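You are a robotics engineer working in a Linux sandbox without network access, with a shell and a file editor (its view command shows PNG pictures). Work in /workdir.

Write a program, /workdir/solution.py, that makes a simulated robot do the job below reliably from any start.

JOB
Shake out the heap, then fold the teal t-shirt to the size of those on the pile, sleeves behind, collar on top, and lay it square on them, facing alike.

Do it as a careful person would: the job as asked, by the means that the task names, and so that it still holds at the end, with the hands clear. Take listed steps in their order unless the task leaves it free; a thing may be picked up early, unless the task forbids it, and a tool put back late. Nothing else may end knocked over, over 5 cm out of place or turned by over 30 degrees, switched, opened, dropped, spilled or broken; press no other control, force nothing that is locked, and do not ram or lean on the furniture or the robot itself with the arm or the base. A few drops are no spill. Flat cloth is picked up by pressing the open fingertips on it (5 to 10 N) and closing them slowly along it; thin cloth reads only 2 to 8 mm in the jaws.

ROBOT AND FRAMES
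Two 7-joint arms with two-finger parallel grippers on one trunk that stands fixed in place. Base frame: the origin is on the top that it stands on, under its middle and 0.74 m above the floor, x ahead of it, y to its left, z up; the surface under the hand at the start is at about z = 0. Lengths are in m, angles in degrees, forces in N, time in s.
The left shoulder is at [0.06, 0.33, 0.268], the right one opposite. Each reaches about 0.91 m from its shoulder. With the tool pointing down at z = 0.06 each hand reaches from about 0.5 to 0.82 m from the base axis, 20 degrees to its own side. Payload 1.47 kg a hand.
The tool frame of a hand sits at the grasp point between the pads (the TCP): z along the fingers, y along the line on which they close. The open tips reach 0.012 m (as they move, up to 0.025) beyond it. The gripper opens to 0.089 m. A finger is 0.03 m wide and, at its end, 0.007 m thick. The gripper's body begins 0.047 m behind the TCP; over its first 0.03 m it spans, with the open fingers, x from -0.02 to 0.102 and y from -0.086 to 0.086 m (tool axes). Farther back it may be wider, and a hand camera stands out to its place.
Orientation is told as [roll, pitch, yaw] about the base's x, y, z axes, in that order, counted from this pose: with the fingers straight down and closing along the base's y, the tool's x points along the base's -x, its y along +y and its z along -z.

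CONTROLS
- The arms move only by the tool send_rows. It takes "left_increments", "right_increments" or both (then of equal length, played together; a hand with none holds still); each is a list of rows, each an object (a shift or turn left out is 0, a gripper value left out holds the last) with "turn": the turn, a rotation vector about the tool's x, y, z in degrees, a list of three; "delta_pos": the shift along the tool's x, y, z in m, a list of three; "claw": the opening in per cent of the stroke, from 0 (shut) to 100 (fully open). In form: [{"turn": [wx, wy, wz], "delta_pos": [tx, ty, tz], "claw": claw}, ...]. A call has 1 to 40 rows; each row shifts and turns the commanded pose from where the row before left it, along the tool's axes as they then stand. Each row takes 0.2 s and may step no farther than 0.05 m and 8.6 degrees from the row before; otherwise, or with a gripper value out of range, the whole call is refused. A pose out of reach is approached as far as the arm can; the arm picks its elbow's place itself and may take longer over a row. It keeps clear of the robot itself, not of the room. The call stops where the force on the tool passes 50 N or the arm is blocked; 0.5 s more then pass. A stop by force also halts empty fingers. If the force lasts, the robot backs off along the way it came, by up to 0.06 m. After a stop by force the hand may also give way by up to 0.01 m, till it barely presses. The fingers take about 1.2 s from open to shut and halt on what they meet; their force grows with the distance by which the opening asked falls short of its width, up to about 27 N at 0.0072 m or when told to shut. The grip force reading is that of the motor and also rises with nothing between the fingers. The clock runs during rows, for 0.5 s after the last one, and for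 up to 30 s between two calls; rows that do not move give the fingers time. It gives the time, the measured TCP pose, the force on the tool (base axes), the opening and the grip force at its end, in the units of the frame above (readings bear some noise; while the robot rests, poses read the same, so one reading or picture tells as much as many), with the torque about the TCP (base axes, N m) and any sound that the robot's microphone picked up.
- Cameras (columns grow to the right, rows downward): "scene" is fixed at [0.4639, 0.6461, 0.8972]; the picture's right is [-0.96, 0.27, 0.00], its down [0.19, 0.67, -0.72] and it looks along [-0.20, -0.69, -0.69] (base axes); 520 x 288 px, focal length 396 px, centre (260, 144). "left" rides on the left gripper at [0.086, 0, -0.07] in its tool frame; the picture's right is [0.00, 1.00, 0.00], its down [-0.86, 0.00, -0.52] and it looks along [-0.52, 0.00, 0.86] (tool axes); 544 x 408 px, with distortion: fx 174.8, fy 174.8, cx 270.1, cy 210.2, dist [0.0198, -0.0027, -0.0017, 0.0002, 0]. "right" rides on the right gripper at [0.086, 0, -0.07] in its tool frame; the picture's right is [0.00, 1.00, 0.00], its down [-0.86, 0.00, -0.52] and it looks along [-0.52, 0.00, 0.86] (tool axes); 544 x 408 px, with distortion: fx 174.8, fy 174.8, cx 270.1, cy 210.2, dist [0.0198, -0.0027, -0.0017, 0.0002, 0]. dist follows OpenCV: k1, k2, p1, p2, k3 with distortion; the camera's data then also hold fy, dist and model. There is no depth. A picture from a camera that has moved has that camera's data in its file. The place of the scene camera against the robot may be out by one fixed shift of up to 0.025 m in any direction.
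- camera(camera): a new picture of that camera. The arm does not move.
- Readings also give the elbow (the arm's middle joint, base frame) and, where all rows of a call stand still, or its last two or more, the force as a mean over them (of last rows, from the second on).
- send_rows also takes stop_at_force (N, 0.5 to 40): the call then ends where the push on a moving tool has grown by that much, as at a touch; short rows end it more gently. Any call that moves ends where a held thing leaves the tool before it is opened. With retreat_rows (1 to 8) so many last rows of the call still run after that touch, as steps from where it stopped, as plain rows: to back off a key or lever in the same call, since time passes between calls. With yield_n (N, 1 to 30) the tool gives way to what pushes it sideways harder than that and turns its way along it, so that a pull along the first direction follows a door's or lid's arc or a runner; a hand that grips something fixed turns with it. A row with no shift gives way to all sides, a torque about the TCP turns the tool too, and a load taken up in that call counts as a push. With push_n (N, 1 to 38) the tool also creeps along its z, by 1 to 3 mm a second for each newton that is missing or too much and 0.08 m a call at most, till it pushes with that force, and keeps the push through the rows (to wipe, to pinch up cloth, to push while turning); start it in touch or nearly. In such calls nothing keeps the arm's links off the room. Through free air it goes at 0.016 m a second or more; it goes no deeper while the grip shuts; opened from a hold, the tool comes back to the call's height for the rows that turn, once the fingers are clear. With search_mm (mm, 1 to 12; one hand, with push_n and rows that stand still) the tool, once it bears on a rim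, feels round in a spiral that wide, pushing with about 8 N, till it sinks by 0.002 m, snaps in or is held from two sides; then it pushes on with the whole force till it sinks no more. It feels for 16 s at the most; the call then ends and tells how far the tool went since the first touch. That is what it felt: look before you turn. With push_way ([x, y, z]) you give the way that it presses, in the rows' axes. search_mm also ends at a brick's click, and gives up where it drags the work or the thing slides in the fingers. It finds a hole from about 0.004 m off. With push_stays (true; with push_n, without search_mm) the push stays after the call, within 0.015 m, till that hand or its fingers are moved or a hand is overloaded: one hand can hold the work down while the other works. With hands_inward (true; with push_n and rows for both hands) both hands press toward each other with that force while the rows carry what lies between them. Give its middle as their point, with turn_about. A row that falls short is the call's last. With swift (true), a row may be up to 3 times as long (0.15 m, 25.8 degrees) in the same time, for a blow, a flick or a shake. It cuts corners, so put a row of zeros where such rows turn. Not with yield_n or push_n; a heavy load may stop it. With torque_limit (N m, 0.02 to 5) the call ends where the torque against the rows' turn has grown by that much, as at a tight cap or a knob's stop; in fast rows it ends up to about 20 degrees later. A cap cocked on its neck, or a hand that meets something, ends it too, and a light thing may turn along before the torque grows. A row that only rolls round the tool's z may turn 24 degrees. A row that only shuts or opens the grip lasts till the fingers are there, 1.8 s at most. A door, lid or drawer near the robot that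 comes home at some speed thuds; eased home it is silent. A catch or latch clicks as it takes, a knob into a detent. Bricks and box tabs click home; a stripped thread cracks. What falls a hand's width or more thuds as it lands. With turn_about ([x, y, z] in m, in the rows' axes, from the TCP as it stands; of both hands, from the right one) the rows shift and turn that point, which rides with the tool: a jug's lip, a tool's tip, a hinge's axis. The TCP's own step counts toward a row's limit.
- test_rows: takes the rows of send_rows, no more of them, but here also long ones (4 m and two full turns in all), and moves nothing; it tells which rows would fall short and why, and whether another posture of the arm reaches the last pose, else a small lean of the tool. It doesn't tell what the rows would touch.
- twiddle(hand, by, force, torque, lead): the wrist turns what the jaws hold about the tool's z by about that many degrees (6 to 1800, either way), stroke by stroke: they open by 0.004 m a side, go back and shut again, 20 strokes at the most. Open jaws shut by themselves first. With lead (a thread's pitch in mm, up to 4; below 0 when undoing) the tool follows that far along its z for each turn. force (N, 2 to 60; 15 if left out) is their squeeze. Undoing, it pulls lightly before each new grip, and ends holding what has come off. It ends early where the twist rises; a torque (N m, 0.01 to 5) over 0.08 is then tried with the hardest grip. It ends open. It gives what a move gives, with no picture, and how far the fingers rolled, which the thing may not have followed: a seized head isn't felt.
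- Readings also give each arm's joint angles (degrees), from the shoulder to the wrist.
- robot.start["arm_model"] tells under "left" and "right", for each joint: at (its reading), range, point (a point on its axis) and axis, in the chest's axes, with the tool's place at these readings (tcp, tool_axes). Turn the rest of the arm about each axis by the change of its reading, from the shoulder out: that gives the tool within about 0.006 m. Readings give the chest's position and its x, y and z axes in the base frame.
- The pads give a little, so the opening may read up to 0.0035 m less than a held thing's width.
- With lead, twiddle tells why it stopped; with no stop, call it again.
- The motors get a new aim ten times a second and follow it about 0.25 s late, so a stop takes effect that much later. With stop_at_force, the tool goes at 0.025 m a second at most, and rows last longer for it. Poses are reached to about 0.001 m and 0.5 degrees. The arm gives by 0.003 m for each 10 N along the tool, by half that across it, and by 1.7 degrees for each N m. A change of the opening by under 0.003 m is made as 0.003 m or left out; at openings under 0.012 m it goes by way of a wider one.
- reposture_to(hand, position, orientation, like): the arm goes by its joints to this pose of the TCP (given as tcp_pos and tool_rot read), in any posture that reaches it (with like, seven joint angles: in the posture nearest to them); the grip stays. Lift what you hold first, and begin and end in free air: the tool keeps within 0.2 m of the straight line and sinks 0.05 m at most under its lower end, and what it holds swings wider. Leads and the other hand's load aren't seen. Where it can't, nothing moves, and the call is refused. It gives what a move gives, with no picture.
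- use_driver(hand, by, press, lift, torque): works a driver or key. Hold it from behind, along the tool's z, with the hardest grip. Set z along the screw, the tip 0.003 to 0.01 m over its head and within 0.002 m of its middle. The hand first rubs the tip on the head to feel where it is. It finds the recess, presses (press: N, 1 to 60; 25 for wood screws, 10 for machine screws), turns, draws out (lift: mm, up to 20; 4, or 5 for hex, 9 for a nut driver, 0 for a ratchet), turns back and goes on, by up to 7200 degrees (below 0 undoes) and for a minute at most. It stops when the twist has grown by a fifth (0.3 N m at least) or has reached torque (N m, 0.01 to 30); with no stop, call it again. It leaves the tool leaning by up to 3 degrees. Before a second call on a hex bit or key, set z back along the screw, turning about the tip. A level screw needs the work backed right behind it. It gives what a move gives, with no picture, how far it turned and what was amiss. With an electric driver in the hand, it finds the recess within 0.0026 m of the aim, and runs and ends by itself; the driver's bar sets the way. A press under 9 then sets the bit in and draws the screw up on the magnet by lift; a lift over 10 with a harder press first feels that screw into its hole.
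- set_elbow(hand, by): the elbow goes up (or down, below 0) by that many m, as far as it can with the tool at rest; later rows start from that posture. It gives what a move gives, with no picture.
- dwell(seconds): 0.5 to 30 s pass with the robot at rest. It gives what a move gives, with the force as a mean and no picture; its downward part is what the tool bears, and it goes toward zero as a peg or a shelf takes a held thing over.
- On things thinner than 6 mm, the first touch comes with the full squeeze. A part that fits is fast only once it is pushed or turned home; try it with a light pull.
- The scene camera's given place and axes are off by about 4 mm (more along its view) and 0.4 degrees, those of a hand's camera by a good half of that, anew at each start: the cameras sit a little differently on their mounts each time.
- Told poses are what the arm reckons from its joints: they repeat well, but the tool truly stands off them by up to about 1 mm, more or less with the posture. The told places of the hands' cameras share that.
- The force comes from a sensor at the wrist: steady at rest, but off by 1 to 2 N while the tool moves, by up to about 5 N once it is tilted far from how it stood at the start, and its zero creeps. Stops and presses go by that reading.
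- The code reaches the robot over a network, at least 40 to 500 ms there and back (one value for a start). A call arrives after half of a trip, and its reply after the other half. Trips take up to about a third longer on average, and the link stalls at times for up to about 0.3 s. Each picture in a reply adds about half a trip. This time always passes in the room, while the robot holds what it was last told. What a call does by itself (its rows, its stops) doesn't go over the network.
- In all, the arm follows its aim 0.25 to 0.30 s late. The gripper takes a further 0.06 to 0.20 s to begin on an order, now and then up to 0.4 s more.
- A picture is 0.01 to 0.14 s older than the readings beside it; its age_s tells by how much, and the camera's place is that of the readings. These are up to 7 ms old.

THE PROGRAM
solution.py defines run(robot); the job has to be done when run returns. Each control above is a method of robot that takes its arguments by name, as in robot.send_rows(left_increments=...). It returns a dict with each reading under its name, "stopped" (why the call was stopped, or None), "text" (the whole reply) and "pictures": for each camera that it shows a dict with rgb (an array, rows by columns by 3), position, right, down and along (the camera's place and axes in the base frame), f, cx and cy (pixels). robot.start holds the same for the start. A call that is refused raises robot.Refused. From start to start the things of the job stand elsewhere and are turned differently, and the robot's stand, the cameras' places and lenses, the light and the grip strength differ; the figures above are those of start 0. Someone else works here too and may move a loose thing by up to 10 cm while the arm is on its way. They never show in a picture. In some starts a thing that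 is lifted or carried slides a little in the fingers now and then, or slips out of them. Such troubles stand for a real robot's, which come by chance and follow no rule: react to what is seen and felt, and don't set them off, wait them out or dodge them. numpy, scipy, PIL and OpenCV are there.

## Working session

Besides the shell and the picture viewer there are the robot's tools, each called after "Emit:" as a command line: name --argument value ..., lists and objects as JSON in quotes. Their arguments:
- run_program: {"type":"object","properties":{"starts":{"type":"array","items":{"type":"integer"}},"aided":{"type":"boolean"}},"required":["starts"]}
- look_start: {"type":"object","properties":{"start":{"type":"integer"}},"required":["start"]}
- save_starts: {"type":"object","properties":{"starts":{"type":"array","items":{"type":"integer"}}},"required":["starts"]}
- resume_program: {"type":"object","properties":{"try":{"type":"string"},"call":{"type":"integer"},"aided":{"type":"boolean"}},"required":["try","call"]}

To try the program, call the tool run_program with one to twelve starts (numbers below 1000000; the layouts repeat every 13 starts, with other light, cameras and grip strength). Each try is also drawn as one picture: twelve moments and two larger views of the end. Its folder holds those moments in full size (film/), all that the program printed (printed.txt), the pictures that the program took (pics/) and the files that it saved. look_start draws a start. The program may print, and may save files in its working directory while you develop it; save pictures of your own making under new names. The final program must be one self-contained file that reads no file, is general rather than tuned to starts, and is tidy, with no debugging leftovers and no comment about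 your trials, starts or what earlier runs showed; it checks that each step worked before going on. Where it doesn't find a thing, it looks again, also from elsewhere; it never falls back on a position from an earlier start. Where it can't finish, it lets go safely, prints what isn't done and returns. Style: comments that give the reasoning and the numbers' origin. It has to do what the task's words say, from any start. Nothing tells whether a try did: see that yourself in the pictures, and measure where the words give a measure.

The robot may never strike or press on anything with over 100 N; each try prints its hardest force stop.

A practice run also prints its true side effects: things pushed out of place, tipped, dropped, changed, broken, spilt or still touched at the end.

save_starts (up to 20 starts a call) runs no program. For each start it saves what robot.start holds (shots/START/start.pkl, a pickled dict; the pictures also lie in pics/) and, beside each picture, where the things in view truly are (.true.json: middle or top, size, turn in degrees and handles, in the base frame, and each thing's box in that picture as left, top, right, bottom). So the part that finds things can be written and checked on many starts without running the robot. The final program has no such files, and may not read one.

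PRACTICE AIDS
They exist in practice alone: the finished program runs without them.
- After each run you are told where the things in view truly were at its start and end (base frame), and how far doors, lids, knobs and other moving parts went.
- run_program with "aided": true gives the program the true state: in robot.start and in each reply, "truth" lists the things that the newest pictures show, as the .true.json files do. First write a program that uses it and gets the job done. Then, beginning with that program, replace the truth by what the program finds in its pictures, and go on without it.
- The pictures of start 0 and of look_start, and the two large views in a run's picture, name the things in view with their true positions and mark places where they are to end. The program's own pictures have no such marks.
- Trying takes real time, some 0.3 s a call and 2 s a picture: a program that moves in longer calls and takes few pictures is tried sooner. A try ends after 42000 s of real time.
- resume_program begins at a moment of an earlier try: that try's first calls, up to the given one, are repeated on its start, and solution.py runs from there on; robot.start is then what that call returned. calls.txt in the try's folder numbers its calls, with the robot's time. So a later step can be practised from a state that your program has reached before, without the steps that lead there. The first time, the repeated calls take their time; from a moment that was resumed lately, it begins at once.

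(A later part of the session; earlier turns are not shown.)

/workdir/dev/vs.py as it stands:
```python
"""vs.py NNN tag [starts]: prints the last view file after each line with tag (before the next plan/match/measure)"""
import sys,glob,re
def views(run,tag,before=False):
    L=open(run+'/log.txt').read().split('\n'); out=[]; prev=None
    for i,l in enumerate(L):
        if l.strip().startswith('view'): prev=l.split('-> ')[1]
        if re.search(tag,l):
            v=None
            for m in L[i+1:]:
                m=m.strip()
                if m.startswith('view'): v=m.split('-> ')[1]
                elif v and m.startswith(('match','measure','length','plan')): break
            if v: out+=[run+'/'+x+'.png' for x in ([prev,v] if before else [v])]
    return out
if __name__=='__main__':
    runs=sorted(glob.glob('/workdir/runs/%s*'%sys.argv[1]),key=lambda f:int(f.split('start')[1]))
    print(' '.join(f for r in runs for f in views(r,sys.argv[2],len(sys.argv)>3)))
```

```bash
cd /workdir/dev; python3 sm.py 014
```

```text
26 t 334 real 5772 : M.026/.31 L.33 L.39 S.42 flip+1 M.090/.68 flap S.32 flip+1 sh(len1.7,hem3.0,pri1.1) M.085/.58p S.31 tuck-1 sh(len1.6,hem1.4,cor1.4) M.090/.55p S.35 tuck+1 sh() cr(.009 .091 .114 .295) S.36 tuck-1 sh() cr(.006 .077 .083 .244) second [.166x.430x.010]@276 GATHERED GAP=7.600 HANG GUESS=0.164 SEEN=0.184 PACKET THICKNESS=0.046 SHIFT=[-0.005 -0.018] COLLAR=[-0.018  0.   ] OVERHANG=[ 0.017  0.008  0.001 -0.013]
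27 t 387 real 7213 : M.027/.29 L.39 S.39 flip+1 M.100/.45 L.47 S.45 flip+1 M.085/.78p flap S.30 tuck-1 M.070/.51p S.35 tuck+1 M.064/.61p S.32 tuck-1 M.072/.53p S.34 tuck+1 M.064/.59p S.31 tuck-1 M.072/.55p S.35 tuck+1 M.062/.49p L.41 S.43 END time limit
28 t 442 real 7216 : M.028/.35 L.44 S.45 flip+1 M.075/.64 S.34 flip+1 M.122/.66 S.35 flip+1 sh() cr(.007 .105 .123 .279) S.36 tuck-1 sh() cr(.008 .086 .079 .203) second [.164x.424x.010]@231 GATHERED GAP=7.300 HANG GUESS=0.159 SEEN=0.180 PACKET THICKNESS=0.050 SHIFT=[-0.005 -0.044] COLLAR=[-0.04  -0.024] OVERHANG=[ 0.015  0.019 -0.002 -0.008] FETCHED  M.028/.29p L.37 S.40 flip+1 M.057/.39p L.34 L.43 S.45 END time limit
29 t 461 real 8142 : M.027/.30 L.23 L.42 S.41 flip+1 M.097/.45 L.46 S.45 flip+1 M.071/.55 S.34 flip+1 M.064/.40p L.37 S.41 flip+1 M.060/.54p L.44 S.45 flip+1 M.090/.74 flap S.34 flip+1 sh(hem1.8) M.108/.68p S.35 tuck-1 sh() cr(.006 .090 .106 .281) S.36 tuck+1 sh() cr(.011 .070 .075 .224) second [.150x.435x.005]@420 GATHERED GAP=9.200 HANG GUESS=0.161 SEEN=0.178 END time limit
30 t 396 real 7219 : M.026/.30 L.30 L.38 S.40 flip+1 M.081/.50 S.34 flip+1 sh(hem3.4,pri1.2) M.092/.56p S.35 tuck-1 sh() cr(.004 .066 .084 .284) S.36 tuck+1 sh() cr(.007 .082 .081 .224) second [.170x.426x.005]@233 GATHERED GAP=8.100 HANG GUESS=0.160 SEEN=0.180 PACKET THICKNESS=0.046 SHIFT=[-0.017 -0.013] COLLAR=[-0.034  0.008] OVERHANG=[ 0.016  0.001 -0.012  0.004] FETCHED  M.032/.33 L.34 L.44 S.45 flip+1 END time limit
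31 t 472 real 7205 : M.026/.28 L.40 S.45 flip+1 M.089/.78p S.35 tuck-1 sh() cr(.005 .111 .121 .272) S.36 tuck+1 sh(hem1.2) M.103/.74p S.35 tuck-1 sh() cr(.004 .113 .112 .259) S.36 tuck+1 sh() cr(.011 .077 .082 .219) second [.164x.432x.005]@301 REFUSED reposture_to it found no way there; nothing moved REFUSED reposture_to it found no way there; nothing moved REFUSED reposture_to it found no way there; nothing moved REFUSED reposture_to it found no way there; nothing moved REFUSED reposture_to it found no way there; nothing moved REFUSED reposture_to it found no way there; nothing moved REFUSED reposture_to it found no way there; nothing moved REFUSED reposture_to it found no way there; nothing moved REFUSED reposture_to it found no way there; nothing moved REFUSED reposture_to it found no way there; nothing moved no pile pile was not seen whole GATHERED GAP=8.200 HANG GUESS=0.172 SEEN=0.192 PACKET THICKNESS=0.041 SHIFT=[ 0.01  -0.018] COLLAR=[0.036 0.01 ] OVERHANG=[-0.002  0.028 -0.01  -0.003] FETCHED  M.022/.25 L.09 END time limit
32 t 409 real 7278 : M.026/.30 L.35 L.42 S.45 flip+1 M.088/.64p flap S.35 tuck-1 sh(len1.4) M.110/.61p S.35 tuck+1 sh() cr(.005 .102 .106 .283) S.36 tuck-1 sh() cr(.004 .091 .096 .235) second [.166x.427x.004]@235 GATHERED GAP=4.700 HANG GUESS=0.163 SEEN=0.178 PACKET THICKNESS=0.046 SHIFT=[-0.009 -0.034] COLLAR=NONE OVERHANG=[ 0.004  0.016  0.004 -0.012] FETCHED  M.033/.27p L.41 S.45 flip+1 M.092/.75p S.31 tuck-1 END time limit
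33 t 293 real 5067 : M.028/.34 L.40 S.40 flip+1 M.082/.72p flap S.33 tuck-1 sh(len1.5,hem2.9) M.104/.58p S.35 tuck+1 sh() cr(.002 .104 .111 .294) S.36 tuck-1 sh() cr(.006 .086 .089 .230) second [.162x.430x.009]@222 GATHERED GAP=8.100 HANG GUESS=0.163 SEEN=0.186 PACKET THICKNESS=0.044 SHIFT=[-0.016 -0.023] COLLAR=[-0.024 -0.008] OVERHANG=[ 0.005  0.025  0.012 -0.014]
34 t 439 real 7235 : M.026/.28 L.41 S.44 flip+1 M.079/.70p flap S.35 tuck-1 sh(len2.5,pri1.6) M.076/.52p S.20 tuck+1 sh(len2.5,cor1.0) M.081/.46p L.41 S.42 flip+1 M.091/.75 flap S.34 flip+1 sh() cr(.011 .103 .127 .281) S.36 tuck-1 sh() cr(.005 .082 .082 .264) second [.162x.434x.004]@324 GATHERED GAP=8.000 HANG GUESS=0.164 SEEN=0.178 PACKET THICKNESS=0.046 SHIFT=[-0.042 -0.025] COLLAR=NONE OVERHANG=[ 0.022  0.022 -0.01  -0.015] FETCHED  M.026/.29p END time limit
35 t 423 real 7271 : M.028/.36 L.40 S.45 flip+1 M.078/.72p S.35 tuck-1 sh(cor1.3) M.108/.66p S.35 tuck+1 sh() cr(.010 .100 .105 .288) S.36 tuck-1 sh() cr(.003 .082 .087 .221) second [.166x.440x.006]@216 GATHERED GAP=7.700 HANG GUESS=0.161 SEEN=0.178 PACKET THICKNESS=0.047 SHIFT=[-0.024 -0.018] COLLAR=NONE OVERHANG=[ 0.026  0.015  0.017 -0.014] FETCHED  M.026/.32p L.35 L.30 L.33 L.41 END time limit
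36 t 379 real 7212 : M.024/.26 L.42 S.41 flip+1 M.103/.43 L.40 S.43 flip+1 M.077/.71 S.29 flip+1 sh(len1.9,hem1.9,pri1.3) M.088/.52p S.31 tuck-1 sh() cr(.002 .099 .108 .288) S.36 tuck+1 sh() cr(.005 .085 .085 .225) second [.162x.421x.003]@290 GATHERED GAP=9.600 PACKET THICKNESS=0.048 SHIFT=[-0.009 -0.033] COLLAR=[ 0.    -0.016] OVERHANG=[-0.003  0.014 -0.009 -0.006]
37 t 500 real 8207 : M.024/.25 L.21 L.26 L.36 S.37 flip+1 M.067/.54 S.34 flip+1 sh() cr(.003 .115 .138 .297) S.36 tuck-1 sh() cr(.002 .092 .080 .231) second [.158x.429x.008]@212 GATHERED GAP=6.700 HANG GUESS=0.171 SEEN=0.174 FAILED why=stopped (left hand): the force on the tool passed FAILED why=stopped (left hand): the force on the tool passed FAILED why=stopped (left hand): the force on the tool passed FAILED why=stopped (left hand): the force on the tool passed FAILED why=stopped (left hand): the force on the tool passed FAILED why=stopped (left hand): the force on the tool passed FAILED why=stopped (left hand): the force on the tool passed FAILED why=stopped (left hand): the force on the tool passed FAILED why=stopped (left hand): the force on the tool passed FAILED why=stopped (left hand): the force on the tool passed FAILED why=stopped (left hand): the force on the tool passed M.057/.40p L.39 S.41 flip+1 M.073/.56p S.35 tuck-1 sh() cr(.006 .101 .095 .264) S.36 tuck+1 sh() cr(.005 .072 .090 .216) second [.158x.423x.009]@433 GATHERED GAP=8.400 END time limit
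```

```bash
cd /workdir/dev; python3 big.py -c 4 -p .001 -s "(.38,.38)" -z .065 $(ls ../runs/014_*/v*_end.png); cp m.png m1.png; python3 big.py -c 3 -p .001 -s "(.26,.52)" -z .01 $(python3 vs.py 014 'lay=second'); cp m.png m2.png
```

```text
(no output)
```

View /workdir/dev/m1.png

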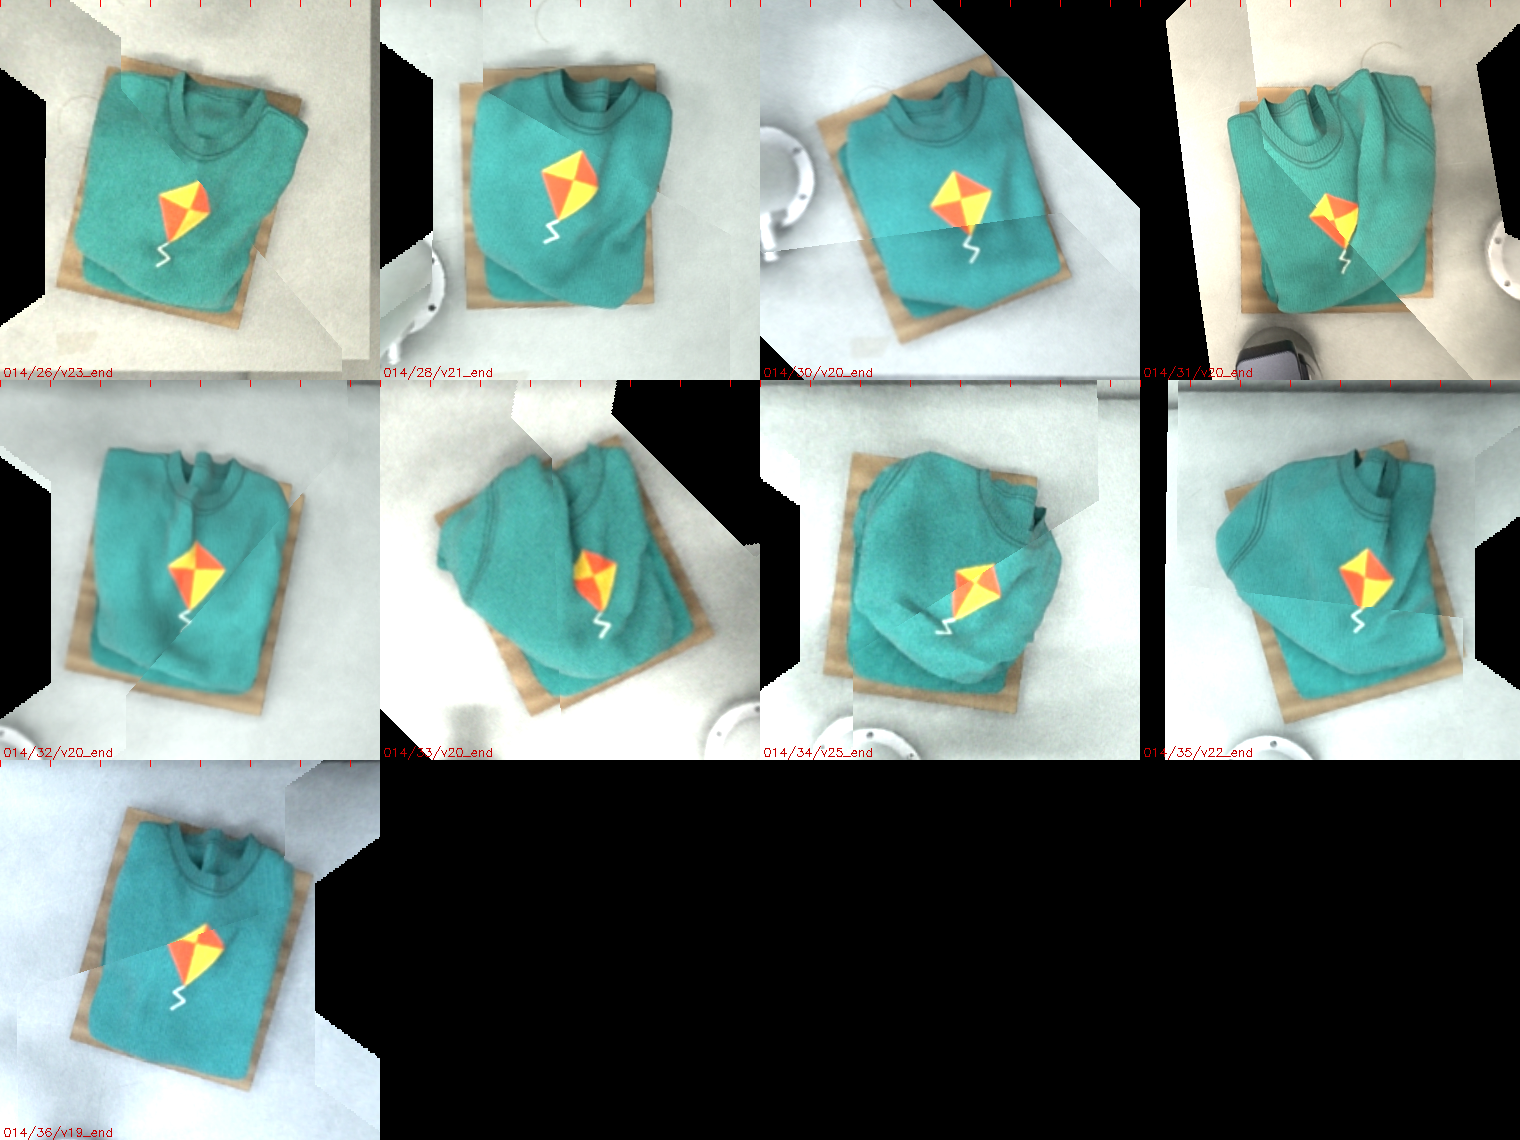

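View /workdir/dev/m2.png

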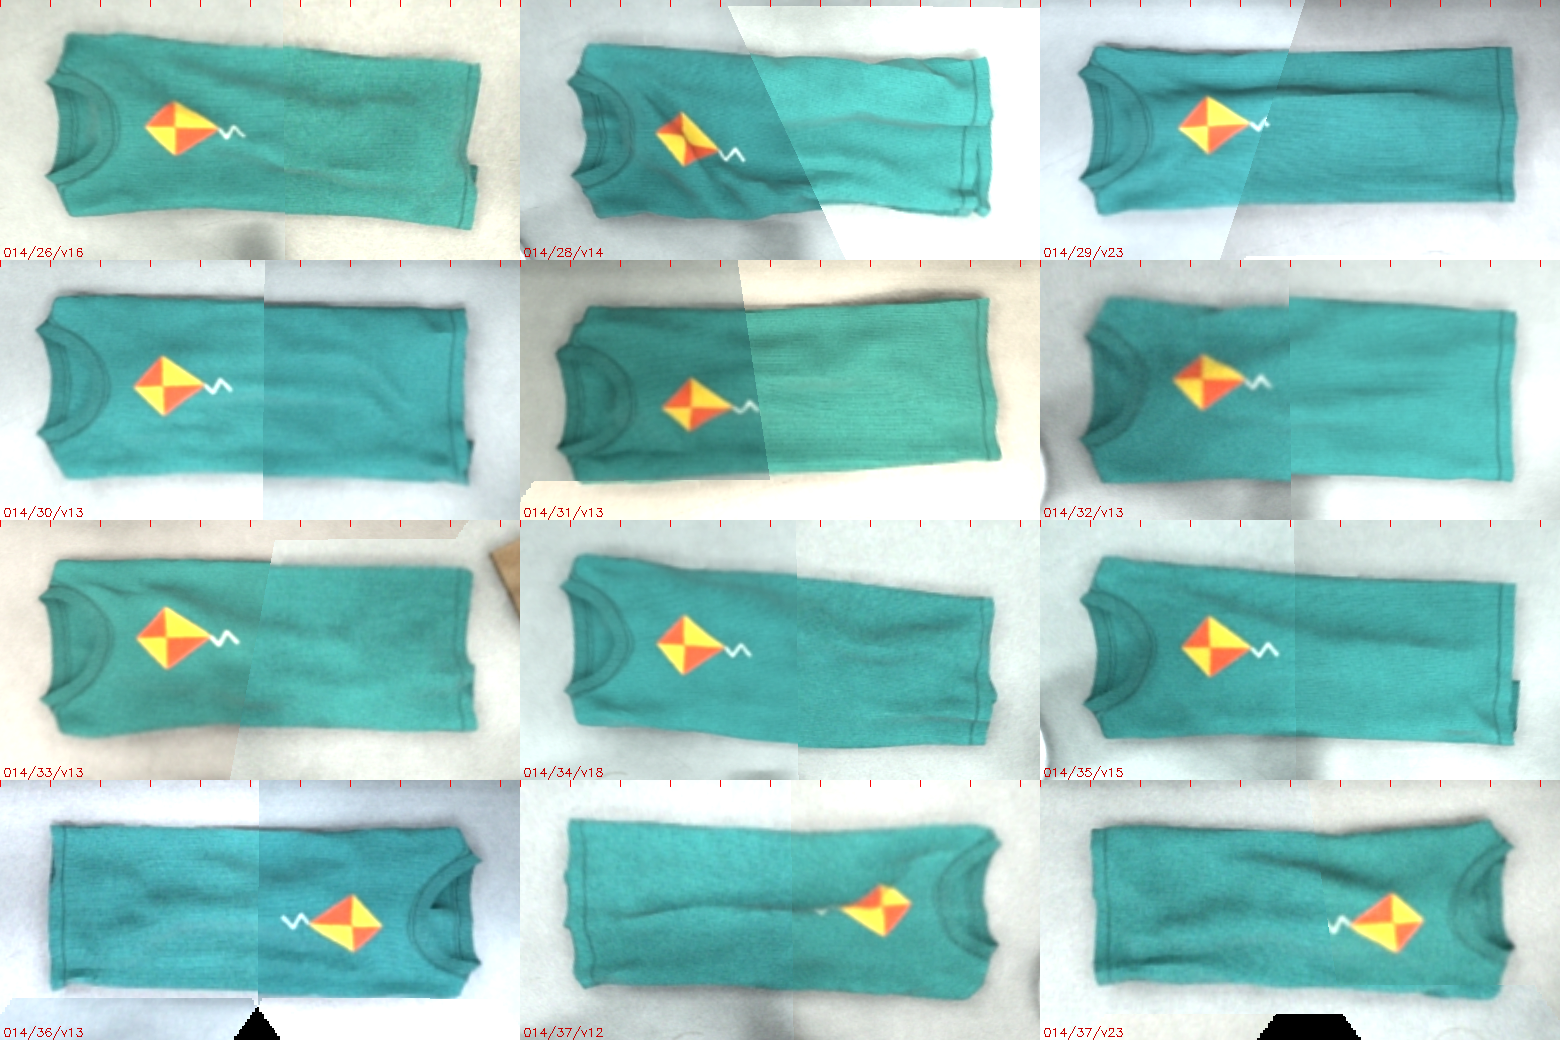

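```bash
cd /workdir/dev; cat ph.py; for s in 26 28 29 30 31 32 33 34 35 36 37; do echo $s $(ls ../runs/014_start$s | grep -E "hump|gath|lifted|over_p|on_p" | tr '\n' ' '); grep -h "leans" ../runs/014_start$s/log.txt | tr -d ' '; done
```

```text
"""ph.py [-c cols] [-w width] cam(l,r,s) globs..."""
import sys,glob
from PIL import Image,ImageDraw
import numpy as np
a=sys.argv[1:]; cols=4; w=400
while a[0].startswith('-'):
    if a[0]=='-c': cols=int(a[1])
    if a[0]=='-w': w=int(a[1])
    a=a[2:]
ims=[]
for g in a[1:]:
    cams=a[0]
    if ':' in g: g,cams=g.split(':')
    for f in sorted(glob.glob('/workdir/runs/'+g+'*.jpg'))[-1:]:
        I=Image.open(f)
        for c in cams:
            k='lrs'.index(c); i=I.crop((544*k,0,min(I.width,544*(k+1)) if k<2 else I.width,408 if k<2 else 300))
            i=Image.fromarray((255*(np.asarray(i)/255.)**.75).astype(np.uint8)).resize((w,int(i.height*w/i.width)),Image.LANCZOS)
            ImageDraw.Draw(i).text((3,3),f[14:-4].replace('_start','/'),fill=(255,255,0)); ims.append(i)
h=max(i.height for i in ims); W=Image.new('RGB',(w*min(cols,len(ims)),h*((len(ims)+cols-1)//cols)))
for k,i in enumerate(ims): W.paste(i,((k%cols)*w,(k//cols)*h))
W.save('/workdir/dev/m.png')
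26 v17_hump.jpg v18_gathered.jpg v20_lifted.jpg v21_over_pile.jpg v22_on_pile.jpg
leansleans=['right',-98,[14,-12],[-15,-12],[-15,-12],[-15,-12],[-30,-12],[-45,-13],[-45,-13],[-45,-13],[-30,-12]]
28 v15_hump.jpg v16_gathered.jpg v18_lifted.jpg v19_over_pile.jpg v20_on_pile.jpg
leansleans=['right',-86,[0,-24],[-14,-24],[-14,-24],[-28,-25],[-28,-25],[-42,-26],[-42,-26],[-42,-26],[-28,-25]]
29 v24_hump.jpg v25_gathered.jpg v27_lifted.jpg v28_over_pile.jpg
leansleans=['right',-93,[-15,-12],[-30,-12],[-15,-12],[-15,-12],[-15,-12],[-44,-13],[-44,-13],[-44,-13],[-30,-12]]
30 v14_hump.jpg v15_gathered.jpg v17_lifted.jpg v18_over_pile.jpg v19_on_pile.jpg
leansleans=['right',-66,[-15,-12],[-30,-12],[-15,-12],[-15,-12],[-30,-12],[-45,-13],[-45,-13],[-45,-13],[-30,-12]]
31 v15_gathered.jpg v17_lifted.jpg v18_over_pile.jpg v19_on_pile.jpg
leansleans=['right',-90,[-13,36],[-26,37],[-25,45],[-26,37],[-26,37],[-50,42],[-50,42],[-38,39],[13,36]]
32 v14_hump.jpg v15_gathered.jpg v17_lifted.jpg v18_over_pile.jpg v19_on_pile.jpg
leansleans=['right',-98,[-13,-36],[-26,-37],[-26,-37],[-26,-37],[-26,-37],[-39,-39],[-39,-39],[-39,-39],[-26,-37]]
33 v14_hump.jpg v15_gathered.jpg v17_lifted.jpg v18_over_pile.jpg v19_on_pile.jpg
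leansleans=['left',-64,[-29,-21],[-30,-13],[-30,-13],[-30,-13],[-30,-13],[-44,-13],[-44,-13],[-30,-13],[-15,-12]]
34 v19_hump.jpg v20_gathered.jpg v22_lifted.jpg v23_over_pile.jpg v24_on_pile.jpg
leansleans=['right',-92,[-13,-37],[-26,-38],[-26,-38],[-26,-38],[-26,-38],[-38,-40],[-38,-40],[-26,-38],[-13,-45]]
35 v16_hump.jpg v17_gathered.jpg v19_lifted.jpg v20_over_pile.jpg v21_on_pile.jpg
leansleans=['right',-70,[-13,-36],[-26,-37],[-26,-37],[-26,-37],[-26,-37],[-38,-39],[-38,-39],[-38,-39],[-26,-37]]
36 v14_hump.jpg v15_gathered.jpg v16_lifted.jpg v17_over_pile.jpg v18_on_pile.jpg
leansleans=['right',75,[-15,-12],[-15,-12],[-29,-13],[-29,-13],[-15,-12],[-29,-13],[-29,-13],[-15,-12],[0,-12]]
37 v13_gathered.jpg v24_gathered.jpg v25_lifted.jpg
leansleans=['right',-264,[-30,0],[-15,-8],[0,0],[-15,0],[-15,0],[-45,0],[-45,0],[-45,-8],[-45,0]]
leansleans=['right',-264,[-42,-27],[-55,-37],[14,-24],[14,-16],[-43,-19],[-42,-27],[-42,-27],[-42,-27],[-28,-25]]
```

```bash
cd /workdir/dev; for s in 26 27 28 29 30 31 32 33 34 35 36 37; do echo $s $(head -1 ../runs/014_start$s/log.txt | cut -c1-120); done; python3 ph.py -c 4 -w 400 s '014_start26/v*gath' '014_start26/v*lifted' '014_start26/v*over' '014_start26/v*on_p' '014_start33/v*gath' '014_start33/v*lifted' '014_start33/v*over' '014_start33/v*on_p' '014_start35/v*gath' '014_start35/v*lifted' '014_start35/v*over' '014_start35/v*on_p' '014_start36/v*gath' '014_start36/v*lifted' '014_start36/v*over' '014_start36/v*on_p'; cp m.png m1.png; python3 ph.py -c 4 -w 400 r '014_start26/v*gath' '014_start26/v*lifted' '014_start26/v*over' '014_start26/v*on_p' '014_start33/v*gath:l' '014_start33/v*lifted:l' '014_start33/v*over:l' '014_start33/v*on_p:l' '014_start35/v*gath' '014_start35/v*lifted' '014_start35/v*over' '014_start35/v*on_p' '014_start36/v*gath'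 '014_start36/v*lifted' '014_start36/v*over' '014_start36/v*on_p'; cp m.png m2.png
```

```text
26 layout 11 {'first': 0.04, 'wide': 0.088, 'lift': 0.02, 'fold': 0.003, 'taper': 0.006, 'narrower': 0.01, 'pitch': 45, 'pa
27 layout 1 {'first': 0.04, 'wide': 0.088, 'lift': 0.02, 'fold': 0.003, 'taper': 0.006, 'narrower': 0.01, 'pitch': 45, 'pat
28 layout 2 {'first': 0.055, 'wide': 0.08, 'lift': 0.02, 'fold': 0.003, 'taper': 0.006, 'narrower': 0.01, 'pitch': 45, 'pat
29 layout 8 {'first': 0.055, 'wide': 0.08, 'lift': 0.02, 'fold': 0.003, 'taper': 0.006, 'narrower': 0.016, 'pitch': 45, 'pa
30 layout 12 {'first': 0.055, 'wide': 0.08, 'lift': 0.02, 'fold': 0.003, 'taper': 0.006, 'narrower': 0.01, 'pitch': 45, 'pa
31 layout 7 {'first': 0, 'wide': 0.088, 'lift': 0.02, 'fold': -0.009, 'taper': 0.006, 'narrower': 0.01, 'pitch': 45, 'patie
32 layout 6 {'first': 0.04, 'wide': 0.088, 'lift': 0.02, 'fold': 0.003, 'taper': 0.006, 'narrower': 0.01, 'pitch': 45, 'pat
33 layout 1 {'first': 0.04, 'wide': 0.088, 'lift': 0.02, 'fold': 0.003, 'taper': 0.006, 'narrower': 0.01, 'pitch': 45, 'pat
34 layout 9 {'first': 0.04, 'wide': 0.088, 'lift': 0.02, 'fold': 0.003, 'taper': 0.006, 'narrower': 0.016, 'pitch': 45, 'pa
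35 layout 12 {'first': 0.055, 'wide': 0.08, 'lift': 0.02, 'fold': 0.003, 'taper': 0.006, 'narrower': 0.01, 'pitch': 45, 'pa
36 layout 3 {'first': 0.04, 'wide': 0.088, 'lift': 0.02, 'fold': 0.003, 'taper': 0.006, 'narrower': 0.016, 'pitch': 45, 'pa
37 layout 0 {'first': 0, 'wide': 0.088, 'lift': 0.02, 'fold': -0.009, 'taper': 0.006, 'narrower': 0.016, 'pitch': 45, 'pati
```

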